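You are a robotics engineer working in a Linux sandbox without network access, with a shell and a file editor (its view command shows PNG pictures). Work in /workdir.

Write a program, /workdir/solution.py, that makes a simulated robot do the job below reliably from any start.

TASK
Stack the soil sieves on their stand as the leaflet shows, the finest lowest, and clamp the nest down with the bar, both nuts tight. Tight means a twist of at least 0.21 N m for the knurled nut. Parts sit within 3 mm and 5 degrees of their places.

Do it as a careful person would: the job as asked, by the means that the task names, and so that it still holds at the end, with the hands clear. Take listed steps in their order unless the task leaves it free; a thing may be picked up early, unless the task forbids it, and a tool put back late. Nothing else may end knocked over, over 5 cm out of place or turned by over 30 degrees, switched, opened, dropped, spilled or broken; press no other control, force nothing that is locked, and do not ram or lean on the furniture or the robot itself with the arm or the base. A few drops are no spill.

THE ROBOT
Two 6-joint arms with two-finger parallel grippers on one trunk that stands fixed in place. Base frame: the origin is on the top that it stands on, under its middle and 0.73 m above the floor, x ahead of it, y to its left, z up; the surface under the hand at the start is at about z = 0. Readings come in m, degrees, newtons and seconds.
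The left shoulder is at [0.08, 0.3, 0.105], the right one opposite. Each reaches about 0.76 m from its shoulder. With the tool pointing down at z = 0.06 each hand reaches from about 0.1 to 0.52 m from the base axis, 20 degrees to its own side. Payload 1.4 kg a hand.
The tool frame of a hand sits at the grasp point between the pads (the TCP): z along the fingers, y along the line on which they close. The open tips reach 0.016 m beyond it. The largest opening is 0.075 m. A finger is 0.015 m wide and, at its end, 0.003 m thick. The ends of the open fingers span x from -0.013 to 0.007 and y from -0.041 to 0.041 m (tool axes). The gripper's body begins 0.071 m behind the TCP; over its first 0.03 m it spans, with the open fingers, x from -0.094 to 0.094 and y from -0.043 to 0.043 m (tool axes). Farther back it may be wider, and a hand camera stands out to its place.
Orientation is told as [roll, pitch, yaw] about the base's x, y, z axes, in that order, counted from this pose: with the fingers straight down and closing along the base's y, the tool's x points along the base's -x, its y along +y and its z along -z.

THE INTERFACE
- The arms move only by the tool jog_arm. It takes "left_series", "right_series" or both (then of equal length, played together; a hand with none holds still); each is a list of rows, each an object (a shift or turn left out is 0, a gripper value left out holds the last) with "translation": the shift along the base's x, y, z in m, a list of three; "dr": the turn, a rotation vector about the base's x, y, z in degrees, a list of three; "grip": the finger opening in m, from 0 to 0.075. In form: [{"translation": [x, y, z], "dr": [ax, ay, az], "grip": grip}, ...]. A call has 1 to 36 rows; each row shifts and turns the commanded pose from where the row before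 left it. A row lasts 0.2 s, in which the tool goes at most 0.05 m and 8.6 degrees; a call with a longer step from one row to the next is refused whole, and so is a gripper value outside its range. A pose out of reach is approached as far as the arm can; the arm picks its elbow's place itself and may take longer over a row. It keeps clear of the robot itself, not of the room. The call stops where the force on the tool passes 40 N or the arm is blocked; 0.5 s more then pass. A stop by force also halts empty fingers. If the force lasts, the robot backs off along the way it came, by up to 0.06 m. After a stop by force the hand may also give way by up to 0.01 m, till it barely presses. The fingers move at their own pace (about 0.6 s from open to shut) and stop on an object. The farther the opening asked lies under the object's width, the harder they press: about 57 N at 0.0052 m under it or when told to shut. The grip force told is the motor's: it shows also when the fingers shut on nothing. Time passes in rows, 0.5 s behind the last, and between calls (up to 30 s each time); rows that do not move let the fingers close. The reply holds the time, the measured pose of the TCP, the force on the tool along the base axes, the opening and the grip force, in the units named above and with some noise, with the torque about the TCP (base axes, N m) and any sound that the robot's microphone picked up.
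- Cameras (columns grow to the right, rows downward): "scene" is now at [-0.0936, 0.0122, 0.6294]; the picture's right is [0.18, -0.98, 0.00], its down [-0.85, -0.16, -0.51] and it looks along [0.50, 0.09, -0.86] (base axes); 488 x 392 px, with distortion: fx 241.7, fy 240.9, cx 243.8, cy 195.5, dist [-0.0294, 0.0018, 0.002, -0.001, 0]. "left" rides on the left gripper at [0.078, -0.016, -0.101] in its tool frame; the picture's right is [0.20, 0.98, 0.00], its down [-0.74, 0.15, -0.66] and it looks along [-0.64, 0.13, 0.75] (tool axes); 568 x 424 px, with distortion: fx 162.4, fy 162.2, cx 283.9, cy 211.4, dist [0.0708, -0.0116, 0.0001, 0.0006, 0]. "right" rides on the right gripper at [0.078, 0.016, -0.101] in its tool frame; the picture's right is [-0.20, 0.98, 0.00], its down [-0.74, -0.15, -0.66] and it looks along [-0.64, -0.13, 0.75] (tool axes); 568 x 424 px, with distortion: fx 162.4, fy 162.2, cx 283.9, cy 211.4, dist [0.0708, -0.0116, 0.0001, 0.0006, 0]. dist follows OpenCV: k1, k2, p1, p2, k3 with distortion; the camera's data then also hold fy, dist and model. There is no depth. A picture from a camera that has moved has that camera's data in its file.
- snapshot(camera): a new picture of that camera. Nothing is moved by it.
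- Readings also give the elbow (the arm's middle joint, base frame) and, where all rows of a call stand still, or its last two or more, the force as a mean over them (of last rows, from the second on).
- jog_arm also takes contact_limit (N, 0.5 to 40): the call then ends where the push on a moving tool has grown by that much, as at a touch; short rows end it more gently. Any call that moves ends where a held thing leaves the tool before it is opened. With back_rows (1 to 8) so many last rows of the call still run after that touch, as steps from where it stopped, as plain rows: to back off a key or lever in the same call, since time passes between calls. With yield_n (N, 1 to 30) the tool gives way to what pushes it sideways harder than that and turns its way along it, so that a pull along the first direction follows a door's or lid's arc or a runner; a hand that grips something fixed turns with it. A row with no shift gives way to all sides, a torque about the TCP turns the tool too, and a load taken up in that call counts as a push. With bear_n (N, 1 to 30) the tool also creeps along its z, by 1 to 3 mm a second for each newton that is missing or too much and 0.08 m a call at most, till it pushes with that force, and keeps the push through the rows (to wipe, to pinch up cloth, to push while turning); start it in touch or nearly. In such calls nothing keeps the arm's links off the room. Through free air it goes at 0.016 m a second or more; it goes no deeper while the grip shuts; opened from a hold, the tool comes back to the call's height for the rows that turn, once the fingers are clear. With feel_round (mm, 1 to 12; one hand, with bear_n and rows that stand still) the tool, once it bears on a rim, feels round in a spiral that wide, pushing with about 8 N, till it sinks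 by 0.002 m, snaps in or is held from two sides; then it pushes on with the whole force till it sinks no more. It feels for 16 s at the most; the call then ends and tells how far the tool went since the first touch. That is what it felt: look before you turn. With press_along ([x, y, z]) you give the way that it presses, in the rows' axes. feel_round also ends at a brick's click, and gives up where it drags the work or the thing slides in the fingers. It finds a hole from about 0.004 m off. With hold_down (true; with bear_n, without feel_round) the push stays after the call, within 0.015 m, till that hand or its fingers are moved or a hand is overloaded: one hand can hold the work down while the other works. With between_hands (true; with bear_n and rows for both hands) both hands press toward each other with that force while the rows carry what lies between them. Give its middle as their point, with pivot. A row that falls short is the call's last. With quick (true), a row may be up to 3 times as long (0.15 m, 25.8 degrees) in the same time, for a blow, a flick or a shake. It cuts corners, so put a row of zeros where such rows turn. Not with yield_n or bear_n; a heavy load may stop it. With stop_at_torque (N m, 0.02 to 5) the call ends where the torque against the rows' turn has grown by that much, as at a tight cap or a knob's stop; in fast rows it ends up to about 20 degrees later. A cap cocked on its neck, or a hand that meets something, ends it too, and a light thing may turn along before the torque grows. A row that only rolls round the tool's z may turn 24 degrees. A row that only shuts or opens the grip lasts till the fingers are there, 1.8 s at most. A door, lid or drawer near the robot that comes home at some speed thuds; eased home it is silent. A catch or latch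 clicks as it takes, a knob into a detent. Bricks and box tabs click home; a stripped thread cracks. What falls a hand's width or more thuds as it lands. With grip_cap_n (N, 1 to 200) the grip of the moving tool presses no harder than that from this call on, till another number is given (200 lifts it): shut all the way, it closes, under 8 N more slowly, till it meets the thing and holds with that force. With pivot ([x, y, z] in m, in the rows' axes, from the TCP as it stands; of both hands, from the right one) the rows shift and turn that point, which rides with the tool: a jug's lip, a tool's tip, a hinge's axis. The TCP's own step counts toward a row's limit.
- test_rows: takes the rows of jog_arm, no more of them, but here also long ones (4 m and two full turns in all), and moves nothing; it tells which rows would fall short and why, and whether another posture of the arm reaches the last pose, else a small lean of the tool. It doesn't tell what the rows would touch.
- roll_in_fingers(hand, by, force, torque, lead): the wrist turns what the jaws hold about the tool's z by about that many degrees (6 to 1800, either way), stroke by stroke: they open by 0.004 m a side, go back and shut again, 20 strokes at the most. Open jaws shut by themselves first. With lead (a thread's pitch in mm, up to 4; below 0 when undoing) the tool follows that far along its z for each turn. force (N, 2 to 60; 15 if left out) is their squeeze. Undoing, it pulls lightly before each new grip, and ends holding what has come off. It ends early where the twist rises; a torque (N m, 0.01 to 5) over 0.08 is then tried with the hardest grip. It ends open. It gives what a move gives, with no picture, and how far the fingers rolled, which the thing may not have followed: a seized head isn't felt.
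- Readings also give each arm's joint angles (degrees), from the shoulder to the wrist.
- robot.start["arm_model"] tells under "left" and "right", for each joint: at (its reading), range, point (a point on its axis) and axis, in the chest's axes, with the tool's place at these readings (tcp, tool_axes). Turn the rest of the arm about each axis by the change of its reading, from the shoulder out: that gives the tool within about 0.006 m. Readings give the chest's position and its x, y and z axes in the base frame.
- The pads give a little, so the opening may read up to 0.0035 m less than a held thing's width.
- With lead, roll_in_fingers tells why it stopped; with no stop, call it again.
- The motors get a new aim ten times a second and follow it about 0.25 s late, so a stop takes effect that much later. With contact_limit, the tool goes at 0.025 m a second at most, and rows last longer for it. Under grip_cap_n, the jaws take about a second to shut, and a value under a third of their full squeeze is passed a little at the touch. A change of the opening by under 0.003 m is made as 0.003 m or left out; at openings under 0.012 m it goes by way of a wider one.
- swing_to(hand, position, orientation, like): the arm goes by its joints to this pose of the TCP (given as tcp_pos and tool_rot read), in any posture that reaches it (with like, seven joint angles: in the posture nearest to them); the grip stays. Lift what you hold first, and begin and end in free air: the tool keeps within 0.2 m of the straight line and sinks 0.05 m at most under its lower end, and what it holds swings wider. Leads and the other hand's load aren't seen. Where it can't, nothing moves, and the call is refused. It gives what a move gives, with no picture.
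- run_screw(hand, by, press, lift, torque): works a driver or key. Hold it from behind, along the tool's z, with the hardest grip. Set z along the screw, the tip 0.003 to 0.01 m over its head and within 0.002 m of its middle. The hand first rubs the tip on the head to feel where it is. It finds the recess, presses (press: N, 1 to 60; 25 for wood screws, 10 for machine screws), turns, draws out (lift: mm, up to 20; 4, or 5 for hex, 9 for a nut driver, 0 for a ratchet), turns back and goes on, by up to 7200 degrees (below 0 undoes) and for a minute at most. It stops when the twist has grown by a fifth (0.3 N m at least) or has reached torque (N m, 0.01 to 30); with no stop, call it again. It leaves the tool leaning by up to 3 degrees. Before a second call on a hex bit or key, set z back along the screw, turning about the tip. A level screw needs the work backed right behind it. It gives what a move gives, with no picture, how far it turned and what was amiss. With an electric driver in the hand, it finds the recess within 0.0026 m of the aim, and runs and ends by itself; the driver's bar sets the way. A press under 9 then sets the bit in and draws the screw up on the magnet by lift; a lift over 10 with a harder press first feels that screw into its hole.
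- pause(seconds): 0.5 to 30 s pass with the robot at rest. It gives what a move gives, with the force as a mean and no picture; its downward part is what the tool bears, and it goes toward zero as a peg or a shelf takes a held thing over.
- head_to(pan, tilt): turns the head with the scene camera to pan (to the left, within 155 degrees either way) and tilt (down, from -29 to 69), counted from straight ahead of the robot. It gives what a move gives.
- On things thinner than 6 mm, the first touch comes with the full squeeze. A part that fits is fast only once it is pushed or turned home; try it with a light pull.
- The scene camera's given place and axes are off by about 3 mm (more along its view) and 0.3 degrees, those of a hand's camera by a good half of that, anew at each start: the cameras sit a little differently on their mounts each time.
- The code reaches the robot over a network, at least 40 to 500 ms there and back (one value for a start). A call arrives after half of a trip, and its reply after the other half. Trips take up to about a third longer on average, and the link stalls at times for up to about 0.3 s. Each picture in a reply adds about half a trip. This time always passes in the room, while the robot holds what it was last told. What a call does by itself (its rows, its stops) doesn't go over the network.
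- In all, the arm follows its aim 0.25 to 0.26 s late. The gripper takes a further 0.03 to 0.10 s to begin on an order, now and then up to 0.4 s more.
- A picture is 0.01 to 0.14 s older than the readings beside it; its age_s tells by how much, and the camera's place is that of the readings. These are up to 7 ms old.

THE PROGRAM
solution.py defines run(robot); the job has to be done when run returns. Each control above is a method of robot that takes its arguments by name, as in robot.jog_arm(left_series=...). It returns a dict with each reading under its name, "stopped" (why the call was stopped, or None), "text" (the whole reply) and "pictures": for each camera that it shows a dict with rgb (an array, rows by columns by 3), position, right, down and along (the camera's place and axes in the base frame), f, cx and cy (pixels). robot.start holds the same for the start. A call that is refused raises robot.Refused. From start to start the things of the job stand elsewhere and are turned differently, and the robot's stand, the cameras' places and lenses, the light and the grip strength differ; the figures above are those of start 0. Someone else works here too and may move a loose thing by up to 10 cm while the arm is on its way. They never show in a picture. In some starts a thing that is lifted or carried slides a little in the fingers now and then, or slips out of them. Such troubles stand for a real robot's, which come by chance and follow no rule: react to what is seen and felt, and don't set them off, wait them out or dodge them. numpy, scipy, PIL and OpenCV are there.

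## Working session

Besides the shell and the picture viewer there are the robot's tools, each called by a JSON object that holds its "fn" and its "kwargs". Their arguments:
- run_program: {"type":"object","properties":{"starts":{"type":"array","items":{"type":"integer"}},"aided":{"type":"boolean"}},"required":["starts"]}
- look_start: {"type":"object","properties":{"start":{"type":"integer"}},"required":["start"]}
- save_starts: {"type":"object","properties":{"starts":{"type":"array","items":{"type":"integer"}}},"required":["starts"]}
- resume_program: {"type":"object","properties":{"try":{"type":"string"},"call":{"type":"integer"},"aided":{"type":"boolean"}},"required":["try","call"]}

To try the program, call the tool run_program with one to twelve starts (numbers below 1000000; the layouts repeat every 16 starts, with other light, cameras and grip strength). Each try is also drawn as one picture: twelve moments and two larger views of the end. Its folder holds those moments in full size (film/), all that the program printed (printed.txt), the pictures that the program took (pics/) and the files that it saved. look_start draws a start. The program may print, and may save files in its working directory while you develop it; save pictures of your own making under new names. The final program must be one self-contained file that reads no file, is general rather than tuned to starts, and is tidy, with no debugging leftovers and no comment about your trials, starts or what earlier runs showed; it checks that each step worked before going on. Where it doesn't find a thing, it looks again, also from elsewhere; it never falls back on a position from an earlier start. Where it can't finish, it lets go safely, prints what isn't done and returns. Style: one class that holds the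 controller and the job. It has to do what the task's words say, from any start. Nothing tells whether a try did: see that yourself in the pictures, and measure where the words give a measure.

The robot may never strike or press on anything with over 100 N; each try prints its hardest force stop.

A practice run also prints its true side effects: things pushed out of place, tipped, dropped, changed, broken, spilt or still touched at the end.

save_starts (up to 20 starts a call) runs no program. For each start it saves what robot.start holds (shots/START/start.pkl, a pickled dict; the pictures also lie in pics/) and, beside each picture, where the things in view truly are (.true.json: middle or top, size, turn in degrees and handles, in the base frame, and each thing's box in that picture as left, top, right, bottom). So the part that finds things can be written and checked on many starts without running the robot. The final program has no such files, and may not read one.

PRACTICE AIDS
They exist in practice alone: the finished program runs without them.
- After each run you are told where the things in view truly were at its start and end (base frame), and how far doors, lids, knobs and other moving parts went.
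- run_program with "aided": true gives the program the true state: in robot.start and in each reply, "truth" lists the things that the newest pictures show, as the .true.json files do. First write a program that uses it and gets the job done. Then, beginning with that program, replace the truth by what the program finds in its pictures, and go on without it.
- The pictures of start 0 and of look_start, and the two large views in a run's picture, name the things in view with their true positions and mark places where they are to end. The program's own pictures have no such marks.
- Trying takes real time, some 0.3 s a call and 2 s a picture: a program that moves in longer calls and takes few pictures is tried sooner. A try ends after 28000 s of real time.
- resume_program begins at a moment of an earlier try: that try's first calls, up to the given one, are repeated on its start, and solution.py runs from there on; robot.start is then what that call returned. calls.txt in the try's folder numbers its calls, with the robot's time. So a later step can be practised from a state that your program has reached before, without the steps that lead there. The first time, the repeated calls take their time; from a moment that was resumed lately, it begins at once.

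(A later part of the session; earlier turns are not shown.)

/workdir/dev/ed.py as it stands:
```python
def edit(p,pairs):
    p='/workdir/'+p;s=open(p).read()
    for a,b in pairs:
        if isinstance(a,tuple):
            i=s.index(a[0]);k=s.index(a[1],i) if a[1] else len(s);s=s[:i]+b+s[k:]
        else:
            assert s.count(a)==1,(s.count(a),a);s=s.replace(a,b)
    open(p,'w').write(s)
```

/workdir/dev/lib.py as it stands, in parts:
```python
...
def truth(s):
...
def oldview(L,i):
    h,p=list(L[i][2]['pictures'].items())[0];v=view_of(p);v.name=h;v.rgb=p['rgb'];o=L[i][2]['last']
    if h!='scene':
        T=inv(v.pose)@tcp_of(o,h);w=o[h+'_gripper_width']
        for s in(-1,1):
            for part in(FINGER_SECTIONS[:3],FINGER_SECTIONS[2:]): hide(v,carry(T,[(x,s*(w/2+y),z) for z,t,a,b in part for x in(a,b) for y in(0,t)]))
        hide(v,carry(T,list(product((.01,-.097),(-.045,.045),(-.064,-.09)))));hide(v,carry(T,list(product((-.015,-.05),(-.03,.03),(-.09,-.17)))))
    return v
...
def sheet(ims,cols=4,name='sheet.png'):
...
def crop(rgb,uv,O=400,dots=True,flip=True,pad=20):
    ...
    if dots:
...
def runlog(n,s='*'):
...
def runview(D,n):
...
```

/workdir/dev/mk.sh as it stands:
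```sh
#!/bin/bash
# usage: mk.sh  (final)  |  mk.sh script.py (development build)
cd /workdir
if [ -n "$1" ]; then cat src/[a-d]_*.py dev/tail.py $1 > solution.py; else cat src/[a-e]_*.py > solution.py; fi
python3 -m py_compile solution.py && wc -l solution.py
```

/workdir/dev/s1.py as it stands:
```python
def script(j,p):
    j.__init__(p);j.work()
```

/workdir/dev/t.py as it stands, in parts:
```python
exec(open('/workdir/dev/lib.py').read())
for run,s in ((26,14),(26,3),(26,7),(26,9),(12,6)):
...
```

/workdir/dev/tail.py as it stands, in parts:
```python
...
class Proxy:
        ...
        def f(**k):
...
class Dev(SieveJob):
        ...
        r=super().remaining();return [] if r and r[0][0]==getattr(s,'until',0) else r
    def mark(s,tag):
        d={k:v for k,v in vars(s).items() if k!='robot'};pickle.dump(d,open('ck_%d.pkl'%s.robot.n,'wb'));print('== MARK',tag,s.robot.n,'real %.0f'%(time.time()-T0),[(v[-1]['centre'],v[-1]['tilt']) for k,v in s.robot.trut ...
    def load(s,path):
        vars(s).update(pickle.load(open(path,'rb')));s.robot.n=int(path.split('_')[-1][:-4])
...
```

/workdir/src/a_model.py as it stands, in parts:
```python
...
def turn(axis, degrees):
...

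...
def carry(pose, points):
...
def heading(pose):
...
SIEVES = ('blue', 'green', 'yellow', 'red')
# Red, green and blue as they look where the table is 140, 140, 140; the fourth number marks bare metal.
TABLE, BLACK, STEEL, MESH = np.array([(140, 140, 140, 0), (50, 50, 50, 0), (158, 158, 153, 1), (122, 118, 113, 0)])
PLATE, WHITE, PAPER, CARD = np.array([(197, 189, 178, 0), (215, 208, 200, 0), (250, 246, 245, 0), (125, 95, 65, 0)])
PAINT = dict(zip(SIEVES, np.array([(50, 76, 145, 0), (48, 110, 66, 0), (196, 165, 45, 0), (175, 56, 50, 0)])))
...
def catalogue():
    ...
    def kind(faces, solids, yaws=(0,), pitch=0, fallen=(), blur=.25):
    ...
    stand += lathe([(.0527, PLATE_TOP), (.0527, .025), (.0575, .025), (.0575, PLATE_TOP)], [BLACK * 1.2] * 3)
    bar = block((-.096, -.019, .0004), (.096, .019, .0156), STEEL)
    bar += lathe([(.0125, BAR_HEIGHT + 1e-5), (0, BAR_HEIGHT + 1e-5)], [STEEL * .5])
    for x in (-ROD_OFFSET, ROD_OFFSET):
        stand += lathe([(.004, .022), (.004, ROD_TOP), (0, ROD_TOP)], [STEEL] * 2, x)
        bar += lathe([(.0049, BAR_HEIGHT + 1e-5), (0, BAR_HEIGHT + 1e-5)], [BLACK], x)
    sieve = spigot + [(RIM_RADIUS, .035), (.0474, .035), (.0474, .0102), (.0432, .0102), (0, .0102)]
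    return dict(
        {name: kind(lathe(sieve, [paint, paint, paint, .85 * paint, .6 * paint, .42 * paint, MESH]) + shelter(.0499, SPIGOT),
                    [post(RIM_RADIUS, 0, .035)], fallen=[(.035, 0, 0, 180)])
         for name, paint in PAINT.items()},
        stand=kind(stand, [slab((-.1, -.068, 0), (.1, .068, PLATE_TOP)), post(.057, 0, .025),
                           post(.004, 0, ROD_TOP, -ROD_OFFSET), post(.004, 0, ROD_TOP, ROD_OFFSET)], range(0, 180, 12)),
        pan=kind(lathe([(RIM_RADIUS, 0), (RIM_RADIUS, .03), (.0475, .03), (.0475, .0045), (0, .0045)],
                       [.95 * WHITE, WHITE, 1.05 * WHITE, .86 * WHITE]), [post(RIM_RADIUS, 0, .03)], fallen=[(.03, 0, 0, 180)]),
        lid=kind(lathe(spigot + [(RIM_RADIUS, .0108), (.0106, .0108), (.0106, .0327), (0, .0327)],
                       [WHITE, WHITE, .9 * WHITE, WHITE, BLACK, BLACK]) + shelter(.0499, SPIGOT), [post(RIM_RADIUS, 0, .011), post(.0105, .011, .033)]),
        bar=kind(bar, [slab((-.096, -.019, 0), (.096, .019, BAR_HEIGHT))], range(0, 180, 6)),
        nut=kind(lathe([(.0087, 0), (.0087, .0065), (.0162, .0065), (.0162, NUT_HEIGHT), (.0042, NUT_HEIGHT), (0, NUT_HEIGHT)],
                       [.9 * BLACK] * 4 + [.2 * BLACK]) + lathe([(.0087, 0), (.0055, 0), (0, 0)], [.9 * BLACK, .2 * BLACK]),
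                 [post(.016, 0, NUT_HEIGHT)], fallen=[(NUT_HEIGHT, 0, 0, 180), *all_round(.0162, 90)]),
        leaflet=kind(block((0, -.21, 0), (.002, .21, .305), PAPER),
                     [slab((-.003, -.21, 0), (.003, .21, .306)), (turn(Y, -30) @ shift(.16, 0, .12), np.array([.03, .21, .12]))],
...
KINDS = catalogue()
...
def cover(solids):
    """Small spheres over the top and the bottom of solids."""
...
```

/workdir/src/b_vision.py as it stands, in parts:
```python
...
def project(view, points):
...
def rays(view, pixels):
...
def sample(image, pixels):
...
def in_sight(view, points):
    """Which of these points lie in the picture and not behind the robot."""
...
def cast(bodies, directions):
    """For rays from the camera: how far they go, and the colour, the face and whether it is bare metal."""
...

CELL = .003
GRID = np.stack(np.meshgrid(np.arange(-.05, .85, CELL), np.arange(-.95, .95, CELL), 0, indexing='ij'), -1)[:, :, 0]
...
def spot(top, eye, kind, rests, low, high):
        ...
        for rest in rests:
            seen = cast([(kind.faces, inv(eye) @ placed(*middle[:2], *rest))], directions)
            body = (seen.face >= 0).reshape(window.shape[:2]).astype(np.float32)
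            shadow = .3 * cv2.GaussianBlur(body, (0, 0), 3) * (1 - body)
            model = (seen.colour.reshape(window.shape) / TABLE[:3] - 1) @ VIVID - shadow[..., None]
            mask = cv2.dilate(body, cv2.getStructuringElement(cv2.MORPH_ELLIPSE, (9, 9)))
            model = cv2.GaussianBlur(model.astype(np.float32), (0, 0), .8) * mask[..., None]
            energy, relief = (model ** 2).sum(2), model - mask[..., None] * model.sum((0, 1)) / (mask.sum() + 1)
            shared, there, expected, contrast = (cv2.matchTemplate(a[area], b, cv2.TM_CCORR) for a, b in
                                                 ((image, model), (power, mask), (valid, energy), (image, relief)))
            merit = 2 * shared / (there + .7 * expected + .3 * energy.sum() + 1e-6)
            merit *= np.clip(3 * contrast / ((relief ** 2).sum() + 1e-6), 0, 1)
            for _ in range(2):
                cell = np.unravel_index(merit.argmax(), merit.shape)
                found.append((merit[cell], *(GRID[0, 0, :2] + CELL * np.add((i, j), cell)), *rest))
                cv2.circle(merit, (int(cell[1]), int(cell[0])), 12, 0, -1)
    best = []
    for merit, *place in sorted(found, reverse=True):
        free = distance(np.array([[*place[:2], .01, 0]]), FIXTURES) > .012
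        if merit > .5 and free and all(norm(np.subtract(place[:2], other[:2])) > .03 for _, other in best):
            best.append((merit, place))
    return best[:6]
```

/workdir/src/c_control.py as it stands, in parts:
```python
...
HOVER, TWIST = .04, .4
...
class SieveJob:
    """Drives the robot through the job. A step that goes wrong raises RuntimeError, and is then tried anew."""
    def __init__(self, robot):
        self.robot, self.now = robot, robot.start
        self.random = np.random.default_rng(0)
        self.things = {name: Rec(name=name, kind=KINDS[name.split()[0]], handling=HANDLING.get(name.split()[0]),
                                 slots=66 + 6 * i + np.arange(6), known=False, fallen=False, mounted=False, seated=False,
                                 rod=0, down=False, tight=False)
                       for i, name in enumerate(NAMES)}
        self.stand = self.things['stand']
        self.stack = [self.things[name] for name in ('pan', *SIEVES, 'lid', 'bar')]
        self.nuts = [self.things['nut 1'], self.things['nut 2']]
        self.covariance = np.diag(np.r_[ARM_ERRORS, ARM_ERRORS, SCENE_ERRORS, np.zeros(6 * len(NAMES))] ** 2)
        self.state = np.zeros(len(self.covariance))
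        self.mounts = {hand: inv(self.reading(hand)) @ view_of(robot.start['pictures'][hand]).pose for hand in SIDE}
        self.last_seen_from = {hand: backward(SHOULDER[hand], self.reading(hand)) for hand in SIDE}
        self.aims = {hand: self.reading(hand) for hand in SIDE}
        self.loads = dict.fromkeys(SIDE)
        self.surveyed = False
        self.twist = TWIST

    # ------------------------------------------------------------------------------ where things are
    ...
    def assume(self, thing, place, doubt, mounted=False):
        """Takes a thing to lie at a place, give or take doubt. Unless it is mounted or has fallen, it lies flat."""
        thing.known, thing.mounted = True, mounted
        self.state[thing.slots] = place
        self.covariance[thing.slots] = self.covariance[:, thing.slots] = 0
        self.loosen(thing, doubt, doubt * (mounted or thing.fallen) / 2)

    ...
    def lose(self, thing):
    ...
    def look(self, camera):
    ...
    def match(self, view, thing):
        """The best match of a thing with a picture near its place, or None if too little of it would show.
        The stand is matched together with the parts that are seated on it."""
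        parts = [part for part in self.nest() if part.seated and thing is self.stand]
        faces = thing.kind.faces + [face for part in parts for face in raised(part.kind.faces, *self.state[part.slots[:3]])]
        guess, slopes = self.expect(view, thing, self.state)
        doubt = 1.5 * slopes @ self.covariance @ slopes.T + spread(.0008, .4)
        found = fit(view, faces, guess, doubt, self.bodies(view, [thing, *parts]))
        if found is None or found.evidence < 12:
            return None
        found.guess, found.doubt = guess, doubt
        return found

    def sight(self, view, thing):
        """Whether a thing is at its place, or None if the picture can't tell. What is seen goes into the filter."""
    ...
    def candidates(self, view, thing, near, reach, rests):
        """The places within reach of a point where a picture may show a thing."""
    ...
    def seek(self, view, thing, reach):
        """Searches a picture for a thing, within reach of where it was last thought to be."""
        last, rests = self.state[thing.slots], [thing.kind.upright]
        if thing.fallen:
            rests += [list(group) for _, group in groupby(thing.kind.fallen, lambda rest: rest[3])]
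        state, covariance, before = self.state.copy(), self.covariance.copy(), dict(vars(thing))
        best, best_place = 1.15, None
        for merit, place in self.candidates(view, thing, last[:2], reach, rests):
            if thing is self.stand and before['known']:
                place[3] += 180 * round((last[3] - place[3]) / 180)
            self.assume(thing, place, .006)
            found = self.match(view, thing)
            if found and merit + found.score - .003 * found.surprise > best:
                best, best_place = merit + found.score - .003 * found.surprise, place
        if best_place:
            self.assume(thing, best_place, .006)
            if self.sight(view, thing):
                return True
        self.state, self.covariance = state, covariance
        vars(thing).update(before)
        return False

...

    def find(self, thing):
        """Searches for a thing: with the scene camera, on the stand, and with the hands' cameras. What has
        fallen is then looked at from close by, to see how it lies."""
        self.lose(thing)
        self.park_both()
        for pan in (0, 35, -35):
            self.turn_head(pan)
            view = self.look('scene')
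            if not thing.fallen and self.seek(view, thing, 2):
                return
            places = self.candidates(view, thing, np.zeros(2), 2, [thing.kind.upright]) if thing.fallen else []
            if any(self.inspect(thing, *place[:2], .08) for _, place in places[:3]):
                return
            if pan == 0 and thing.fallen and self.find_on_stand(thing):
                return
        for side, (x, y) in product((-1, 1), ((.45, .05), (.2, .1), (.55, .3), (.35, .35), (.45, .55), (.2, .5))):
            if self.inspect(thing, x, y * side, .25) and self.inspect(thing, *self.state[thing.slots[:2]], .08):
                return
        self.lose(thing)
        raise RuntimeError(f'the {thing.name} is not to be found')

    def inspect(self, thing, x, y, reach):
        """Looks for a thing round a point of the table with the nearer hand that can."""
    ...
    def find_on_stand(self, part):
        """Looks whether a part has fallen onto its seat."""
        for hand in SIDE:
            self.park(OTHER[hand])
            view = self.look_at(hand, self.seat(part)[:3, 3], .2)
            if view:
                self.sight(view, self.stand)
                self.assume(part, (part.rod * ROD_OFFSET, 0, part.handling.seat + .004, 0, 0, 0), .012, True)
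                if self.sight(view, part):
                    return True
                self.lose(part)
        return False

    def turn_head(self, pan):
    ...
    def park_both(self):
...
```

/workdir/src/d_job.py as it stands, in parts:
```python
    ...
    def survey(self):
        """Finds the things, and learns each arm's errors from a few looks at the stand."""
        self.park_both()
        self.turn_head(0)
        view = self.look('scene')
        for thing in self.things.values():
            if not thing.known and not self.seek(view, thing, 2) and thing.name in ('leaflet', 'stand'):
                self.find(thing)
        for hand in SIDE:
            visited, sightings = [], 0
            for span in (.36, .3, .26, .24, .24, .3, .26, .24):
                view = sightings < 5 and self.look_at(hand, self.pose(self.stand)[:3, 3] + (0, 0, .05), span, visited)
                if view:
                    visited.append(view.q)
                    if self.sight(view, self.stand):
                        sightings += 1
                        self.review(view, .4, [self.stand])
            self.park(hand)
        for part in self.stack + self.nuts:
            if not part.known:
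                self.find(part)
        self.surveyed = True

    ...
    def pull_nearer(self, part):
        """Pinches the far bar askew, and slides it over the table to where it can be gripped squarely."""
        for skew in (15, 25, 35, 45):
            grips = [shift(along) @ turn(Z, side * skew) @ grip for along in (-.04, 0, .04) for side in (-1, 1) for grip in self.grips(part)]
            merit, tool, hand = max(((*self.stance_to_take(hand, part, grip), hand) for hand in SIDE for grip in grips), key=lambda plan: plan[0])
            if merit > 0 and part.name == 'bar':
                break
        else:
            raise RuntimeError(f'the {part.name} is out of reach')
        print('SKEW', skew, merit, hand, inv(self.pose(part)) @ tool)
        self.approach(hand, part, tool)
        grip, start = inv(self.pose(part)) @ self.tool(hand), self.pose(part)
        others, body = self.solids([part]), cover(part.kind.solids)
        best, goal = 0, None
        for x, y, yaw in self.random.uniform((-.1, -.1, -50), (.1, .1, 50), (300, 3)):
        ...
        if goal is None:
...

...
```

View /workdir/dev/sheet.png

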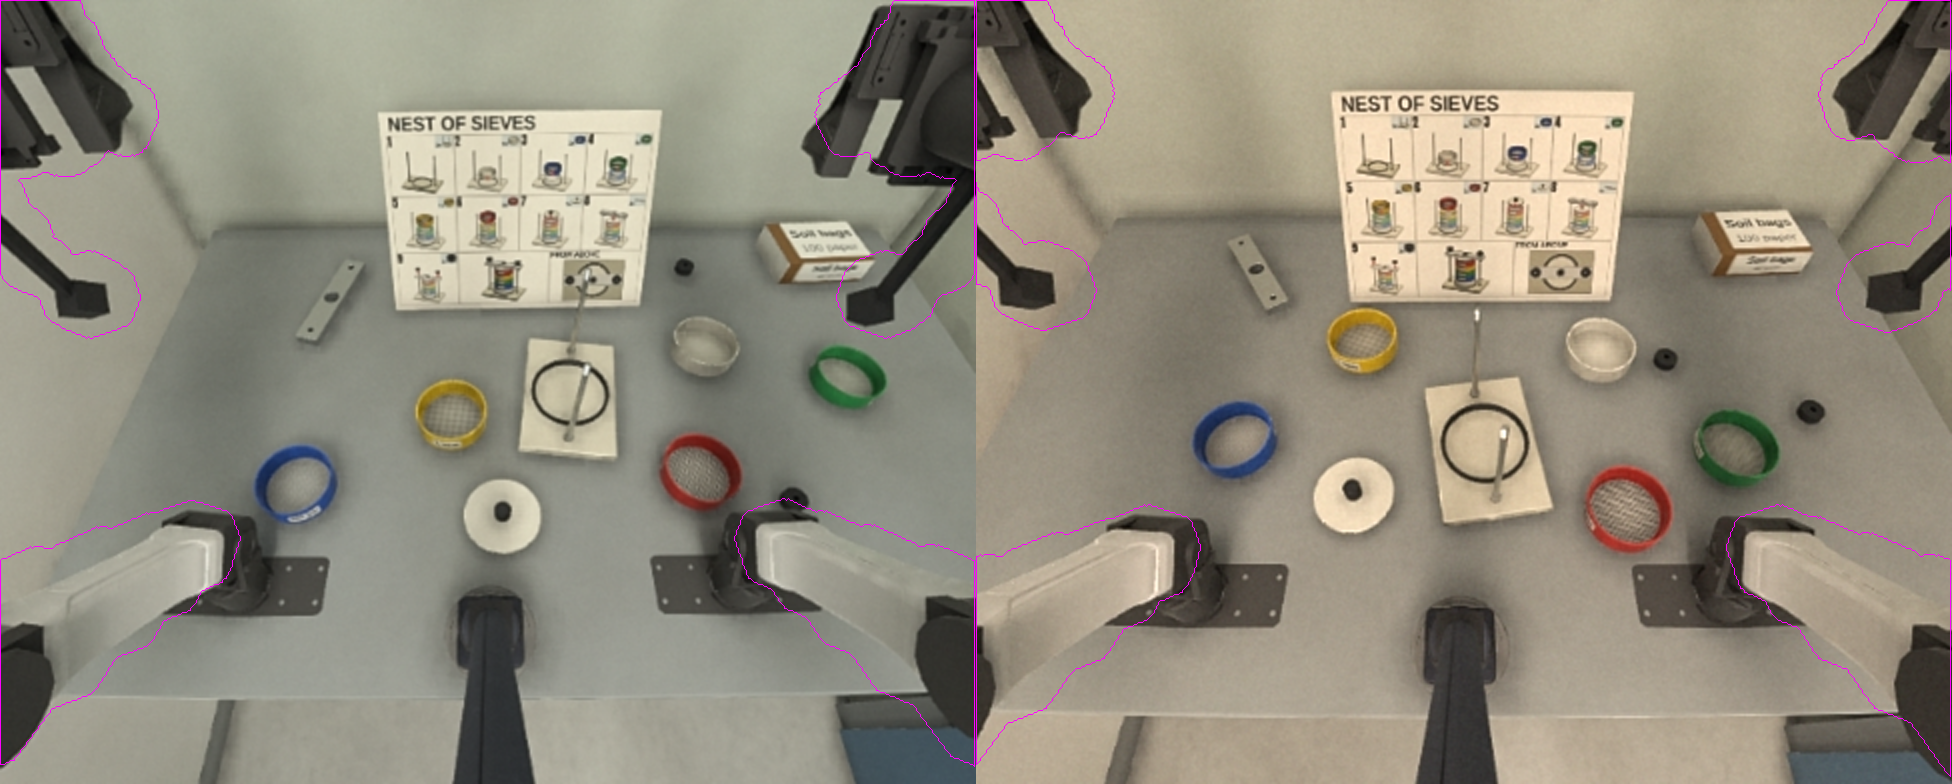

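```bash
cd /workdir; export OMP_NUM_THREADS=1; cat > dev/t2.py <<'E'
exec(open('/workdir/dev/lib.py').read())
def sceneview(s):
    st=start(s)
    class R:
        start=st
        def snapshot(q,camera): return st
    j=SieveJob(R());return j,j.look('scene'),st['pictures']['scene']['rgb']
ims=[];stats={}
for s in range(32):
    j,v,rgb=sceneview(s);T=dict(truth(s))
    for name in('pan','yellow'):
        t=j.things[name];j.assume(t,(*T[name][:2,3],0,0,0,0),.002);f=j.match(v,t)
        if not f: continue
        uv=project(v,carry(f.pose,cover(t.kind.solids)[:,:3]))
        ims.append((name,crop(rgb,uv,130,False,False,8)))
        cv2.putText(ims[-1][1],'%d %.2f'%(s,f.score),(2,12),0,.45,(255,0,255),1)
        lo,hi=uv.min(0).astype(int)-8,uv.max(0).astype(int)+8
        px=np.stack(np.meshgrid(np.arange(lo[0],hi[0]),np.arange(lo[1],hi[1])),-1).reshape(-1,2).astype(float)
        px=px[(px>=0).all(1)&(px<[488,392]).all(1)];px=px[v.hidden[px[:,1].astype(int),px[:,0].astype(int)]==0]
        seen=cast([(t.kind.faces,f.pose)],rays(v,px));c=rgb[px[:,1].astype(int),px[:,0].astype(int)].astype(float)
        tab=np.median(c[seen.face<0],0)
        for k in np.unique(seen.face):
            if (seen.face==k).sum()>6: stats.setdefault((name,k),[]).append(np.r_[np.median(c[seen.face==k],0)/tab*140,seen.colour[seen.face==k].mean(0)])
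for k,v in sorted(stats.items()): v=np.array(v);print(k,len(v),np.median(v[:,:3],0).round(),np.percentile(v[:,1],[5,25,75,95]).round(),'model',v[0,3:].round())
sheet([i for n,i in sorted(ims,key=lambda a:a[0])],12)
E
python3 dev/t2.py
```

```text
('pan', np.int64(-1)) 30 [140. 140. 140.] [140. 140. 140. 140.] model [140. 140. 140.]
('pan', np.int64(3)) 30 [181. 174. 167.] [142. 166. 181. 186.] model [174. 168. 162.]
('pan', np.int64(6)) 30 [196. 191. 184.] [168. 177. 200. 217.] model [215. 208. 200.]
('pan', np.int64(10)) 30 [186. 177. 169.] [141. 161. 187. 191.] model [158. 153. 147.]
('pan', np.int64(12)) 30 [202. 192. 182.] [154. 182. 199. 211.] model [185. 179. 172.]
('yellow', np.int64(-1)) 32 [140. 140. 140.] [140. 140. 140. 140.] model [140. 140. 140.]
('yellow', np.int64(9)) 32 [177. 154.  83.] [135. 147. 159. 173.] model [167. 140.  38.]
('yellow', np.int64(12)) 32 [190. 166.  90.] [156. 162. 170. 191.] model [167. 140.  38.]
('yellow', np.int64(16)) 32 [170. 137.  29.] [116. 132. 143. 164.] model [82. 69. 19.]
('yellow', np.int64(18)) 32 [146. 124.  67.] [106. 120. 131. 149.] model [82. 69. 19.]
('yellow', np.int64(21)) 32 [147. 139. 123.] [123. 135. 150. 166.] model [122. 118. 113.]
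```

View /workdir/dev/sheet.png

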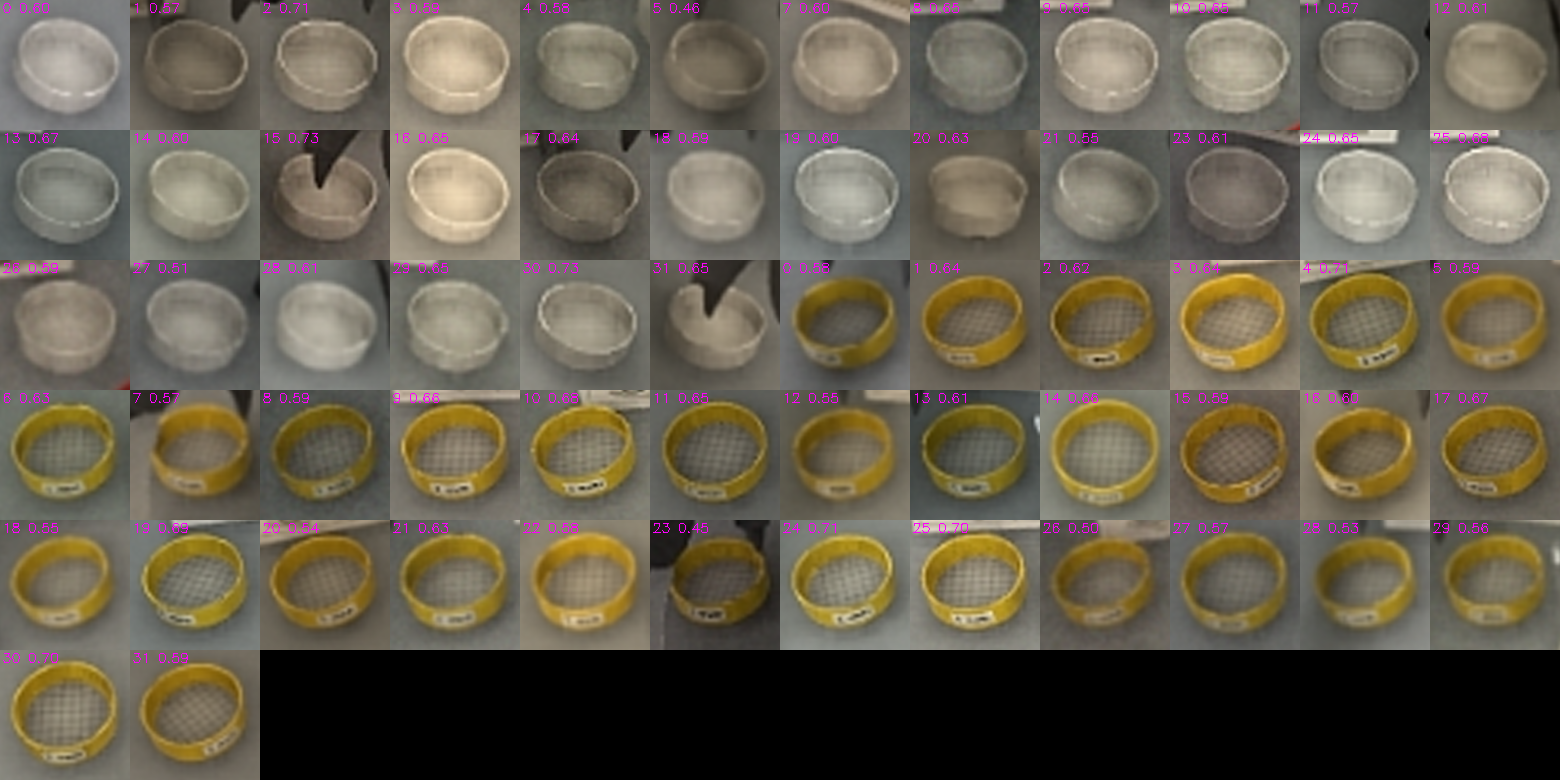

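```bash
cd /workdir; export OMP_NUM_THREADS=1; cat > dev/t3.py <<'E'
exec(open('/workdir/dev/lib.py').read())
stats={};sc={}
for run,s in ((26,3),(26,7),(26,9),(12,6)):
    D=runlog(run,s)
    for F in D.fits:
        nm=F.get('name','').split()
        if not nm or nm[1] not in ('pan',)+SIEVES or not F['f'] or F['f']['score']<.45: continue
        v=runview(D,F['n']);K=KINDS[nm[1]];P=F['f']['pose'];cat=(nm[1],'scene' if v.camera=='scene' else 'far' if norm(P[:3,3])>.2 else 'near' if nm[0]=='sight' else 'held')
        sc.setdefault(cat,[]).append(F['f']['score'])
        if (F['eye']@P)[2,3]>.015 and nm[0]=='sight': continue
        uv=project(v,carry(P,cover(K.solids)[:,:3]));lo,hi=np.maximum(uv.min(0).astype(int)-12,0),np.minimum(uv.max(0).astype(int)+12,v.hidden.shape[::-1])
        st=1 if v.camera=='scene' else 2
        px=np.stack(np.meshgrid(np.arange(lo[0],hi[0],st),np.arange(lo[1],hi[1],st)),-1).reshape(-1,2).astype(float);px=px[v.hidden[px[:,1].astype(int),px[:,0].astype(int)]==0]
        seen=cast([(K.faces,P)],rays(v,px));c=v.rgb[px[:,1].astype(int),px[:,0].astype(int)].astype(float);tab=np.median(c[seen.face<0],0)
        for k in np.unique(seen.face):
            if k>=0 and (seen.face==k).sum()>10: stats.setdefault(cat+(int(k),),[]).append(np.r_[np.median(c[seen.face==k],0)/tab*140,seen.colour[seen.face==k].mean(0)])
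for k,v in sorted(stats.items()):
    v=np.array(v)
    if len(v)>3 and k[1]!='held': print(k,len(v),np.median(v[:,:3],0).round(),'model',v[0,3:].round())
for k,v in sorted(sc.items()): print(k,len(v),np.percentile(v,[0,25,50]).round(2),end='; ')
E
python3 dev/t3.py
```

```text
('blue', 'far', 9) 4 [ 39.  65. 128.] model [ 42.  65. 123.]
('blue', 'far', 12) 5 [ 70.  94. 164.] model [ 42.  65. 123.]
('blue', 'far', 16) 5 [ 35.  58. 117.] model [21. 32. 61.]
('blue', 'far', 18) 4 [24. 45. 97.] model [21. 32. 61.]
('blue', 'near', 3) 5 [18. 27. 50.] model [15. 23. 43.]
('blue', 'near', 9) 12 [ 46.  72. 137.] model [ 42.  65. 123.]
('blue', 'near', 12) 12 [ 73. 104. 172.] model [ 42.  65. 123.]
('blue', 'near', 16) 12 [ 33.  54. 109.] model [21. 32. 61.]
('blue', 'near', 18) 12 [26. 45. 93.] model [21. 32. 61.]
('blue', 'near', 21) 12 [144. 141. 141.] model [122. 118. 113.]
('blue', 'scene', 9) 6 [ 50.  75. 133.] model [ 42.  65. 123.]
('blue', 'scene', 12) 6 [ 79.  95. 142.] model [ 42.  65. 123.]
('blue', 'scene', 16) 6 [ 34.  56. 111.] model [21. 32. 61.]
('blue', 'scene', 18) 6 [49. 63. 98.] model [21. 32. 61.]
('blue', 'scene', 21) 6 [135. 134. 140.] model [122. 118. 113.]
('green', 'near', 9) 9 [ 50. 118.  71.] model [41. 94. 56.]
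('green', 'near', 12) 10 [ 72. 144.  91.] model [41. 94. 56.]
('green', 'near', 16) 10 [35. 79. 44.] model [20. 46. 28.]
('green', 'near', 18) 10 [32. 73. 42.] model [20. 46. 28.]
('green', 'near', 21) 10 [150. 151. 142.] model [122. 118. 113.]
('green', 'scene', 9) 10 [49. 98. 61.] model [41. 94. 56.]
('green', 'scene', 12) 10 [ 77. 115.  86.] model [41. 94. 56.]
('green', 'scene', 16) 10 [36. 93. 51.] model [20. 46. 28.]
('green', 'scene', 18) 10 [51. 83. 55.] model [20. 46. 28.]
('green', 'scene', 21) 10 [128. 127. 120.] model [122. 118. 113.]
('pan', 'far', 3) 11 [145. 142. 140.] model [174. 168. 162.]
('pan', 'far', 6) 10 [219. 214. 207.] model [215. 208. 200.]
('pan', 'far', 10) 11 [151. 145. 138.] model [158. 153. 147.]
('pan', 'far', 12) 11 [177. 168. 157.] model [185. 179. 172.]
('pan', 'near', 3) 12 [179. 175. 170.] model [174. 168. 162.]
('pan', 'near', 6) 13 [231. 225. 218.] model [215. 208. 200.]
('pan', 'near', 10) 13 [155. 146. 136.] model [158. 153. 147.]
('pan', 'near', 12) 13 [198. 191. 182.] model [185. 179. 172.]
('pan', 'scene', 3) 4 [170. 165. 159.] model [174. 168. 162.]
('pan', 'scene', 6) 4 [201. 195. 190.] model [215. 208. 200.]
('pan', 'scene', 10) 4 [185. 178. 169.] model [158. 153. 147.]
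('pan', 'scene', 12) 4 [195. 188. 178.] model [185. 179. 172.]
('red', 'far', 3) 4 [59. 22. 19.] model [52. 17. 15.]
('red', 'far', 9) 15 [137.  49.  45.] model [149.  48.  42.]
('red', 'far', 12) 15 [183.  82.  79.] model [149.  48.  42.]
('red', 'far', 16) 16 [109.  32.  27.] model [74. 24. 21.]
('red', 'far', 18) 13 [83. 30. 25.] model [74. 24. 21.]
('red', 'far', 21) 13 [147. 136. 130.] model [122. 118. 113.]
('red', 'near', 9) 11 [164.  51.  46.] model [149.  48.  42.]
('red', 'near', 12) 15 [184.  71.  64.] model [149.  48.  42.]
('red', 'near', 16) 15 [114.  33.  27.] model [74. 24. 21.]
('red', 'near', 18) 13 [93. 29. 24.] model [74. 24. 21.]
('red', 'near', 21) 13 [135. 125. 119.] model [122. 118. 113.]
('red', 'scene', 9) 19 [141.  69.  66.] model [149.  48.  42.]
('red', 'scene', 12) 19 [152.  80.  76.] model [149.  48.  42.]
('red', 'scene', 16) 19 [137.  40.  35.] model [74. 24. 21.]
('red', 'scene', 18) 19 [119.  54.  48.] model [74. 24. 21.]
('red', 'scene', 21) 19 [142. 130. 124.] model [122. 118. 113.]
('yellow', 'far', 3) 7 [96. 79. 27.] model [58. 49. 13.]
('yellow', 'far', 9) 17 [171. 144.  52.] model [167. 140.  38.]
('yellow', 'far', 12) 16 [211. 181.  77.] model [167. 140.  38.]
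('yellow', 'far', 16) 16 [157. 124.  23.] model [82. 69. 19.]
('yellow', 'far', 18) 13 [131. 111.  31.] model [82. 69. 19.]
('yellow', 'far', 21) 15 [149. 139. 122.] model [122. 118. 113.]
('yellow', 'near', 9) 10 [198. 170.  55.] model [167. 140.  38.]
('yellow', 'near', 12) 11 [228. 195.  64.] model [167. 140.  38.]
('yellow', 'near', 16) 11 [145. 116.  24.] model [82. 69. 19.]
('yellow', 'near', 18) 11 [123. 101.  27.] model [82. 69. 19.]
('yellow', 'near', 21) 11 [153. 145. 136.] model [122. 118. 113.]
('yellow', 'scene', 9) 4 [167. 144.  69.] model [167. 140.  38.]
('yellow', 'scene', 12) 4 [185. 160.  89.] model [167. 140.  38.]
('yellow', 'scene', 16) 4 [162. 130.  29.] model [82. 69. 19.]
('yellow', 'scene', 18) 4 [140. 118.  62.] model [82. 69. 19.]
('yellow', 'scene', 21) 4 [142. 134. 116.] model [122. 118. 113.]
('blue', 'far') 5 [0.61 0.68 0.71]; ('blue', 'held') 22 [0.67 0.75 0.78]; ('blue', 'near') 15 [0.64 0.65 0.68]; ('blue', 'scene') 6 [0.82 0.85 0.86]; ('green', 'far') 2 [0.56 0.56 0.57]; ('green', 'held') 19 [0.66 0.7  0.71]; ('green', 'near') 13 [0.56 0.62 0.64]; ('green', 'scene') 10 [0.76 0.77 0.78]; ('pan', 'far') 11 [0.6  0.63 0.7 ]; ('pan', 'held') 25 [0.59 0.64 0.66]; ('pan', 'near') 17 [0.6  0.66 0.69]; ('pan', 'scene') 4 [0.61 0.62 0.62]; ('red', 'far') 16 [0.58 0.66 0.72]; ('red', 'held') 18 [0.7  0.74 0.77]; ('red', 'near') 18 [0.66 0.7  0.77]; ('red', 'scene') 19 [0.78 0.83 0.87]; ('yellow', 'far') 17 [0.6  0.69 0.71]; ('yellow', 'held') 20 [0.69 0.76 0.78]; ('yellow', 'near') 14 [0.67 0.71 0.73]; ('yellow', 'scene') 4 [0.59 0.62 0.64]; 
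```

```bash
cd /workdir; export OMP_NUM_THREADS=1; cp -r src dev/src_ctx5; python3 - <<'E'
exec(open('dev/ed.py').read())
edit('src/a_model.py',[
("(122, 118, 113, 0)","(140, 135, 128, 0)"),
("[paint, paint, paint, .85 * paint, .6 * paint, .42 * paint, MESH]","[paint, paint, paint, 1.15 * paint, paint, .62 * paint, MESH]"),
("[.95 * WHITE, WHITE, 1.05 * WHITE, .86 * WHITE]","[.92 * WHITE, WHITE, 1.05 * WHITE, .84 * WHITE]"),
])
edit('src/b_vision.py',[
(("            shared, there, expected, contrast =","            for _ in range(2):"),
'''            shared, there, expected, contrast = (cv2.matchTemplate(a[area], b, cv2.TM_CCORR) for a, b in
                                                 ((image, model), (power, mask), (valid, energy), (image, relief)))
            level = sum(cv2.matchTemplate(image[area][..., c], mask, cv2.TM_CCORR) ** 2 for c in range(3)) / (mask.sum() + 1)
            likeness = 2 * shared / (there + .7 * expected + .3 * energy.sum() + 1e-6)
            pattern = contrast / np.sqrt((np.maximum(there - level, 0) + .02 * energy.sum() + 1e-6) * ((relief ** 2).sum() + 1e-6))
            merit = (likeness + pattern) / 2
            MAPS.append((i, j, likeness, pattern))
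'''),
("CELL = .003","MAPS = []\nCELL = .003"),
("merit > .5 and","merit > .35 and")])
E
cat > dev/t.py <<'E'
exec(open('/workdir/dev/lib.py').read())
from multiprocessing import Pool
def case(a):
    run,s=a
    if run: D=runlog(run,s);n=[i for i,l in enumerate(D.log) if l[0]=='snapshot'][0];o=D.log[n][2];st=D.log[0][2];now=o['last']
    else: o=st=now=start(s)
    class R:
        start=st
        def snapshot(s,camera): return o
    j=SieveJob(R());j.now=now;v=j.look('scene');T=truth(s);res={}
    for n,W in T:
        if n in('leaflet','stand','packet') and n not in sys.argv[1:]: t=j.things[n];j.assume(t,(W[0,3],W[1,3],0,heading(W),0,30*(n=='leaflet')),.003);j.sight(v,t)
    for t in j.things.values():
        if t.known or t.name.split()[0] not in sys.argv[1:]: continue
        MAPS.clear();c=j.candidates(v,t,np.zeros(2),2,[t.kind.upright]);out=[];best=None
        st_,cv=j.state.copy(),j.covariance.copy()
        for m,p in c:
            j.assume(t,p,.006);f=j.match(v,t)
            e=min([norm(W[:2,3]-p[:2]) for nm,W in T if nm==t.name.split()[0]]+[9])
            I,J=np.round((np.array(p[:2])-GRID[0,0,:2])/CELL).astype(int)
            lp=max([(l[I-i,J-k]+q[I-i,J-k],l[I-i,J-k],q[I-i,J-k]) for i,k,l,q in MAPS if 0<=I-i<len(l) and 0<=J-k<len(l)])
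            out.append((e<.02,lp[1],lp[2],f.score if f else 0,p[0],p[1]))
            if e<.02 and best is None: best=p
        j.state,j.covariance=st_,cv;t.known=False
        if best: j.assume(t,best,.006);j.sight(v,t)
        res[t.name]=out
    return a,res
R=Pool(2).map(case,[(26,14),(26,3),(26,7),(26,9),(12,6)]+[(0,s) for s in range(32)],1);pickle.dump(R,open('/tmp/det.pkl','wb'))
for n in R[0][1]:
    t=[(c[1:4],a) for a,r in R for c in r[n] if c[0]];f=[(c[1:],a) for a,r in R for c in r[n] if not c[0]]
    print(n,'missing',[a for a,r in R if not any(c[0] for c in r[n])]);A=np.array([c for c,_ in t]);print('  true min',A.min(0).round(2),'med',np.median(A,0).round(2),'worst',[(np.round(c,2).tolist(),a[1]) for c,a in sorted(t,key=lambda c:sum(c[0]))[:3]])
    print('  false',[(np.round(np.array(c,float),2).tolist(),a[1]) for c,a in sorted(f,key=lambda c:-sum(c[0][:3]))[:4]])
E
time python3 dev/t.py lid blue green yellow red pan nut | sed 's/0000[0-9]*//g; s/9999[0-9]*/9/g'
```

```text
lid missing []
  true min [0.39 0.43 0.91] med [0.96 0.94 0.93] worst [([0.41, 0.43, 0.95], 7), ([0.39, 0.49, 0.93], 23), ([0.76, 0.87, 0.92], 28)]
  false [([0.52, 0.39, 0.71, 0.48, -0.41], 15), ([0.64, 0.37, 0.56, 0.45, -0.15], 13), ([0.64, 0.39, 0.54, 0.45, -0.18], 10), ([0.63, 0.39, 0.51, 0.45, -0.2], 9)]
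blue missing [(0, 5), (0, 7), (0, 12), (0, 21), (0, 23), (0, 28), (0, 29)]
  true min [0.65 0.23 0.64] med [0.84 0.68 0.81] worst [([0.65, 0.24, 0.75], 22), ([0.69, 0.26, 0.72], 8), ([0.66, 0.23, 0.8], 24)]
  false [([0.52, 0.44, 0.79, 0.36, -0.55], 14), ([0.54, 0.45, 0.66, 0.23, -0.37], 6), ([0.54, 0.44, 0.67, 0.28, -0.45], 9), ([0.55, 0.43, 0.66, 0.24, -0.36], 3)]
green missing [(0, 2), (0, 4), (0, 9), (0, 10), (0, 18), (0, 20), (0, 25), (0, 26)]
  true min [0.6  0.12 0.54] med [0.8  0.46 0.75] worst [([0.6, 0.12, 0.54], 8), ([0.62, 0.14, 0.69], 6), ([0.6, 0.25, 0.67], 1)]
  false [([0.52, 0.31, 0.86, 0.21, 0.29], 14), ([0.58, 0.2, 0.87, 0.26, -0.61], 15), ([0.63, 0.16, 0.79, 0.3, -0.42], 9), ([0.64, 0.16, 0.75, 0.37, -0.51], 14)]
yellow missing []
  true min [0.74 0.35 0.52] med [0.9  0.78 0.62] worst [([0.75, 0.35, 0.52], 23), ([0.74, 0.37, 0.62], 7), ([0.77, 0.58, 0.62], 16)]
  false [([0.67, 0.61, 0.72, 0.15, -0.2], 3), ([0.66, 0.61, 0.68, 0.15, -0.2], 3), ([0.66, 0.6, 0.67, 0.29, -0.23], 10), ([0.64, 0.55, 0.73, 0.22, -0.23], 25)]
red missing []
  true min [0.79 0.72 0.76] med [0.92 0.85 0.82] worst [([0.8, 0.72, 0.78], 31), ([0.83, 0.75, 0.76], 15), ([0.79, 0.77, 0.8], 17)]
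  false [([0.48, 0.27, 0.14, 0.12, -0.23], 30), ([0.47, 0.27, 0.14, 0.12, -0.23], 14), ([0.47, 0.27, 0.13, 0.13, -0.23], 14), ([0.48, 0.23, 0.15, 0.31, -0.3], 31)]
pan missing [(0, 1), (0, 5), (0, 6), (0, 17), (0, 22)]
  true min [0.16 0.56 0.5 ] med [0.83 0.8  0.62] worst [([0.16, 0.65, 0.54], 21), ([0.39, 0.57, 0.62], 31), ([0.45, 0.75, 0.54], 14)]
  false [([0.73, 0.46, 0.63, 0.45, -0.17], 16), ([0.68, 0.52, 0.57, 0.65, -0.44], 20), ([0.68, 0.53, 0.53, 0.65, -0.45], 4), ([0.7, 0.47, 0.57, 0.47, -0.55], 6)]
nut 1 missing [(0, 5), (0, 21)]
  true min [0.87 0.6  0.  ] med [0.96 0.93 0.83] worst [([0.87, 0.6, 0.0], 27), ([0.89, 0.73, 0.76], 6), ([0.91, 0.83, 0.64], 12)]
  false [([0.8, 0.62, 0.47, 0.55, -0.73], 30), ([0.87, 0.7, 0.26, 0.65, -0.59], 28), ([0.84, 0.62, 0.37, 0.45, 0.78], 21), ([0.82, 0.57, 0.4, 0.13, 0.31], 14)]
nut 2 missing [(0, 1), (0, 3), (0, 5), (0, 8), (0, 9), (0, 11), (0, 14), (0, 15), (0, 17), (0, 19), (0, 21), (0, 24), (0, 25), (0, 27), (0, 30), (0, 31)]
  true min [0.89 0.64 0.62] med [0.94 0.91 0.75] worst [([0.91, 0.82, 0.64], 12), ([0.92, 0.79, 0.68], 28), ([0.9, 0.76, 0.75], 6)]
  false [([0.8, 0.49, 0.95, 0.36, -0.31], 19), ([0.8, 0.49, 0.9, 0.33, -0.32], 15), ([0.76, 0.55, 0.68, 0.57, -0.3], 11), ([0.79, 0.63, 0.48, 0.55, -0.73], 30)]
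real	2m16.144s
user	4m27.518s
sys	0m0.824s
```

```bash
cd /workdir; export OMP_NUM_THREADS=1; python3 - <<'E'
exec(open('dev/ed.py').read())
edit('src/b_vision.py',[
('''            merit = (likeness + pattern) / 2
            MAPS.append((i, j, likeness, pattern))
''','''            merit = (np.maximum(likeness, pattern) + pattern) / 2
'''),
("MAPS = []\n",""),
("merit > .35 and","merit > .45 and"),
('''CELL = .003
''','''def paint_on(view, pose):
    """The name of the paint that the wall of a sieve at this pose has in the picture."""
    wall = carry(pose @ turn(Z, np.arange(0, 360, 4)), [(.0487, 0, .024)])[:, 0]
    colours = sample(view.fine, project(view, wall)[None])[0] / np.median(view.fine[::8, ::8], (0, 1))
    tint = (colours - colours.mean(1, keepdims=True))[in_sight(view, wall)].sum(0)
    return max(SIEVES, key=lambda name: tint @ PAINT[name][:3] / PAINT[name][:3].std())


CELL = .003
''')])
edit('src/c_control.py',[
('''        found.guess, found.doubt = guess, doubt
''','''        if thing.name in SIEVES and paint_on(view, found.pose) != thing.name:
            found.score = 0
        found.guess, found.doubt = guess, doubt
'''),
("best, best_place = 1.15, None","best, best_place = 1.1, None"),
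("if found and merit + found.score - .003 * found.surprise > best:","if found and found.score > .5 and merit + found.score - .003 * found.surprise > best:"),
("doubt * (mounted or thing.fallen) / 2)","doubt / 2 if mounted else doubt * thing.fallen)"),
(('''    def find(self, thing):''','''        for side, (x, y) in'''),
'''    def find(self, thing):
        """Searches for a thing: close by at the likely places that the scene camera shows, on the stand, and
        at last all over the table with the hands' cameras."""
        self.lose(thing)
        for pan in (0, 35, -35):
            self.park_both()
            self.turn_head(pan)
            places = self.candidates(self.look('scene'), thing, np.zeros(2), 2, [thing.kind.upright])
            if any(self.inspect(thing, *place[:2], .08) for _, place in places[:3]):
                return
            if pan == 0 and thing.fallen and self.find_on_stand(thing):
                return
'''),
('''            if not thing.known and not self.seek(view, thing, 2) and thing.name in ('leaflet', 'stand'):
                self.find(thing)
''' ,'''''') if 0 else ("        self.twist = TWIST\n","        self.twist = TWIST\n"),
])
edit('src/d_job.py',[
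('''        self.turn_head(0)
        view = self.look('scene')
        for thing in self.things.values():
            if not thing.known and not self.seek(view, thing, 2) and thing.name in ('leaflet', 'stand'):
                self.find(thing)
''','''        for pan in (0, 30, -30):
            if unknown := [thing for thing in self.things.values() if not thing.known]:
                self.turn_head(pan)
                view = self.look('scene')
                for thing in unknown:
                    self.seek(view, thing, 2)
        if not self.stand.known:
            self.find(self.stand)
'''),
('''        else:
            raise RuntimeError(f'the {part.name} is out of reach')''','''        else:
            self.lose(part)
            raise RuntimeError(f'the {part.name} is out of reach')'''),
])
E
cat > dev/t.py <<'E'
exec(open('/workdir/dev/lib.py').read())
from multiprocessing import Pool
def case(a):
    run,s=a
    if run: D=runlog(run,s);n=[i for i,l in enumerate(D.log) if l[0]=='snapshot'][0];o=D.log[n][2];st=D.log[0][2];now=o['last']
    else: o=st=now=start(s)
    class R:
        start=st
        def snapshot(s,camera): return o
    j=SieveJob(R());j.now=now;v=j.look('scene');T=truth(s);out=[]
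    for t in j.things.values():
        ok=j.seek(v,t,2);f=ok and j.match(v,t)
        e=min([norm(W[:2,3]-j.state[t.slots[:2]]) for nm,W in T if nm==t.name.split()[0]]+[9])
        out.append('%s %s'%(t.name[:3],'%.2f'%f.score+(' WRONG %s'%j.state[t.slots[:2]].round(2) if e>.015 else '') if f else '-'))
    return '%s %s'%(a,' '.join(out))
for l in Pool(2).map(case,[(26,14),(26,3),(26,7),(26,9),(12,6)]+[(0,s) for s in (1,5,8,12,17,21,23,28,15)],1): print(l)
E
time python3 dev/t.py
```

```text
(26, 14) lea 0.89 sta 0.84 pac 0.56 lid 0.93 blu 0.84 gre 0.85 yel 0.67 red 0.88 pan 0.54 nut 0.76 nut 0.90 bar 0.86
(26, 3) lea 0.89 sta 0.84 pac 0.56 WRONG [ 0.63 -0.51] lid 0.94 blu 0.88 gre 0.78 yel 0.64 red 0.85 pan 0.63 nut 0.96 nut 0.94 bar 0.95
(26, 7) lea 0.91 WRONG [0.49 0.09] sta 0.83 pac 0.56 lid 0.91 blu 0.84 gre 0.74 yel 0.61 red 0.81 pan 0.62 nut 0.85 nut 0.62 bar 0.80
(26, 9) lea - sta 0.87 pac 0.56 lid 0.94 blu 0.86 gre 0.80 yel 0.64 red 0.87 pan 0.67 nut 0.90 nut 0.87 bar 0.86
(12, 6) lea 0.90 sta 0.84 pac 0.55 WRONG [ 0.63 -0.51] lid 0.92 blu 0.85 gre 0.82 yel 0.62 red 0.82 pan 0.61 nut 0.84 nut 0.81 bar 0.90
(0, 1) lea 0.96 sta 0.82 pac - lid 0.94 blu 0.78 gre - yel 0.66 red 0.80 pan 0.85 WRONG [0.47 0.4 ] nut 0.86 nut - bar 0.83
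(0, 5) lea 0.85 WRONG [0.52 0.  ] sta 0.82 pac - lid 0.91 blu - gre 0.70 yel 0.58 red 0.79 pan - nut - nut - bar 0.67 WRONG [ 0.54 -0.02]
(0, 8) lea 0.89 sta 0.84 pac - lid 0.92 blu 0.72 gre - yel 0.59 red 0.76 pan 0.62 nut 0.68 nut - bar 0.72 WRONG [ 0.55 -0.02]
(0, 12) lea 0.92 sta 0.83 pac - lid 0.93 blu - gre 0.73 yel 0.56 red 0.78 pan 0.55 nut 0.70 nut 0.64 bar -
(0, 17) lea - sta 0.84 pac - lid 0.95 blu 0.76 gre - yel 0.65 red 0.81 pan 0.82 WRONG [0.47 0.4 ] nut 0.93 nut - bar 0.85
(0, 21) lea 0.86 WRONG [ 0.48 -0.03] sta 0.81 pac - lid 0.92 blu - gre 0.75 yel 0.60 red 0.79 pan 0.54 nut - nut - bar -
(0, 23) lea 0.92 sta 0.84 pac 0.57 WRONG [ 0.63 -0.31] lid 0.94 blu - gre 0.72 yel - red 0.81 pan 0.63 nut 0.98 nut 0.69 bar -
(0, 28) lea 0.91 sta 0.84 pac - lid 0.92 blu - gre 0.81 yel 0.58 red 0.78 pan 0.54 nut 0.76 nut 0.68 bar -
(0, 15) lea 0.90 sta 0.84 pac - lid 0.93 blu 0.77 gre 0.87 yel 0.60 red 0.76 pan 0.68 WRONG [0.13 0.16] nut 0.91 nut - bar 0.81
real	4m2.:00s
user	7m57.738s
sys	0m0.712s
```

```bash
cd /workdir; export OMP_NUM_THREADS=1; python3 - <<'E'
exec(open('dev/ed.py').read())
edit('src/c_control.py',[
('''            if found and found.score > .5 and merit + found.score - .003 * found.surprise > best:
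                best, best_place = merit + found.score - .003 * found.surprise, place''',
'''            if found and found.score > .5 and merit + found.score - .01 * found.surprise > best:
                best, best_place = merit + found.score - .01 * found.surprise, place'''),
("best, best_place = 1.1, None","best, best_place = 1.05, None"),
])
edit('dev/tail.py',[
("    def mark(s,tag):\n","    def mark(s,tag):\n        if tag=='failed' and s.robot.truth: print('   ALL',[(t['name'][:6],t['centre'],t['tilt']) for t in s.robot.snapshot(camera='scene').get('truth',[]) if t['name'][:7] not in('soil ba','sieve l') or 'lid' in t['name']])\n"),
])
E
sed -i 's/+\[(0,s) for s in (1,5,8,12,17,21,23,28,15)\]/+[(0,5)]/' dev/t.py; python3 dev/t.py; dev/mk.sh dev/s1.py
```

```text
(26, 14) lea 0.89 sta 0.84 pac 0.56 lid 0.93 blu 0.84 gre 0.85 yel 0.67 red 0.88 pan 0.54 nut 0.76 nut 0.90 bar 0.86
(26, 3) lea 0.89 sta 0.84 pac 0.56 WRONG [ 0.63 -0.51] lid 0.94 blu 0.88 gre 0.78 yel 0.64 red 0.85 pan 0.63 nut 0.96 nut 0.94 bar 0.95
(26, 7) lea 0.91 WRONG [0.49 0.09] sta 0.83 pac 0.56 lid 0.91 blu 0.84 gre 0.74 yel 0.61 red 0.81 pan 0.62 nut 0.85 nut 0.62 bar 0.80
(26, 9) lea - sta 0.87 pac 0.56 lid 0.94 blu 0.86 gre 0.80 yel 0.64 red 0.87 pan 0.67 nut 0.90 nut 0.87 bar 0.86
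(12, 6) lea 0.90 sta 0.84 pac 0.55 WRONG [ 0.63 -0.51] lid 0.92 blu 0.85 gre 0.82 yel 0.62 red 0.82 pan 0.61 nut 0.84 nut 0.81 bar 0.90
(0, 5) lea 0.85 WRONG [0.52 0.  ] sta 0.82 pac - lid 0.91 blu - gre 0.70 yel 0.58 red 0.79 pan - nut - nut - bar 0.67 WRONG [ 0.54 -0.02]
1475 solution.py
```

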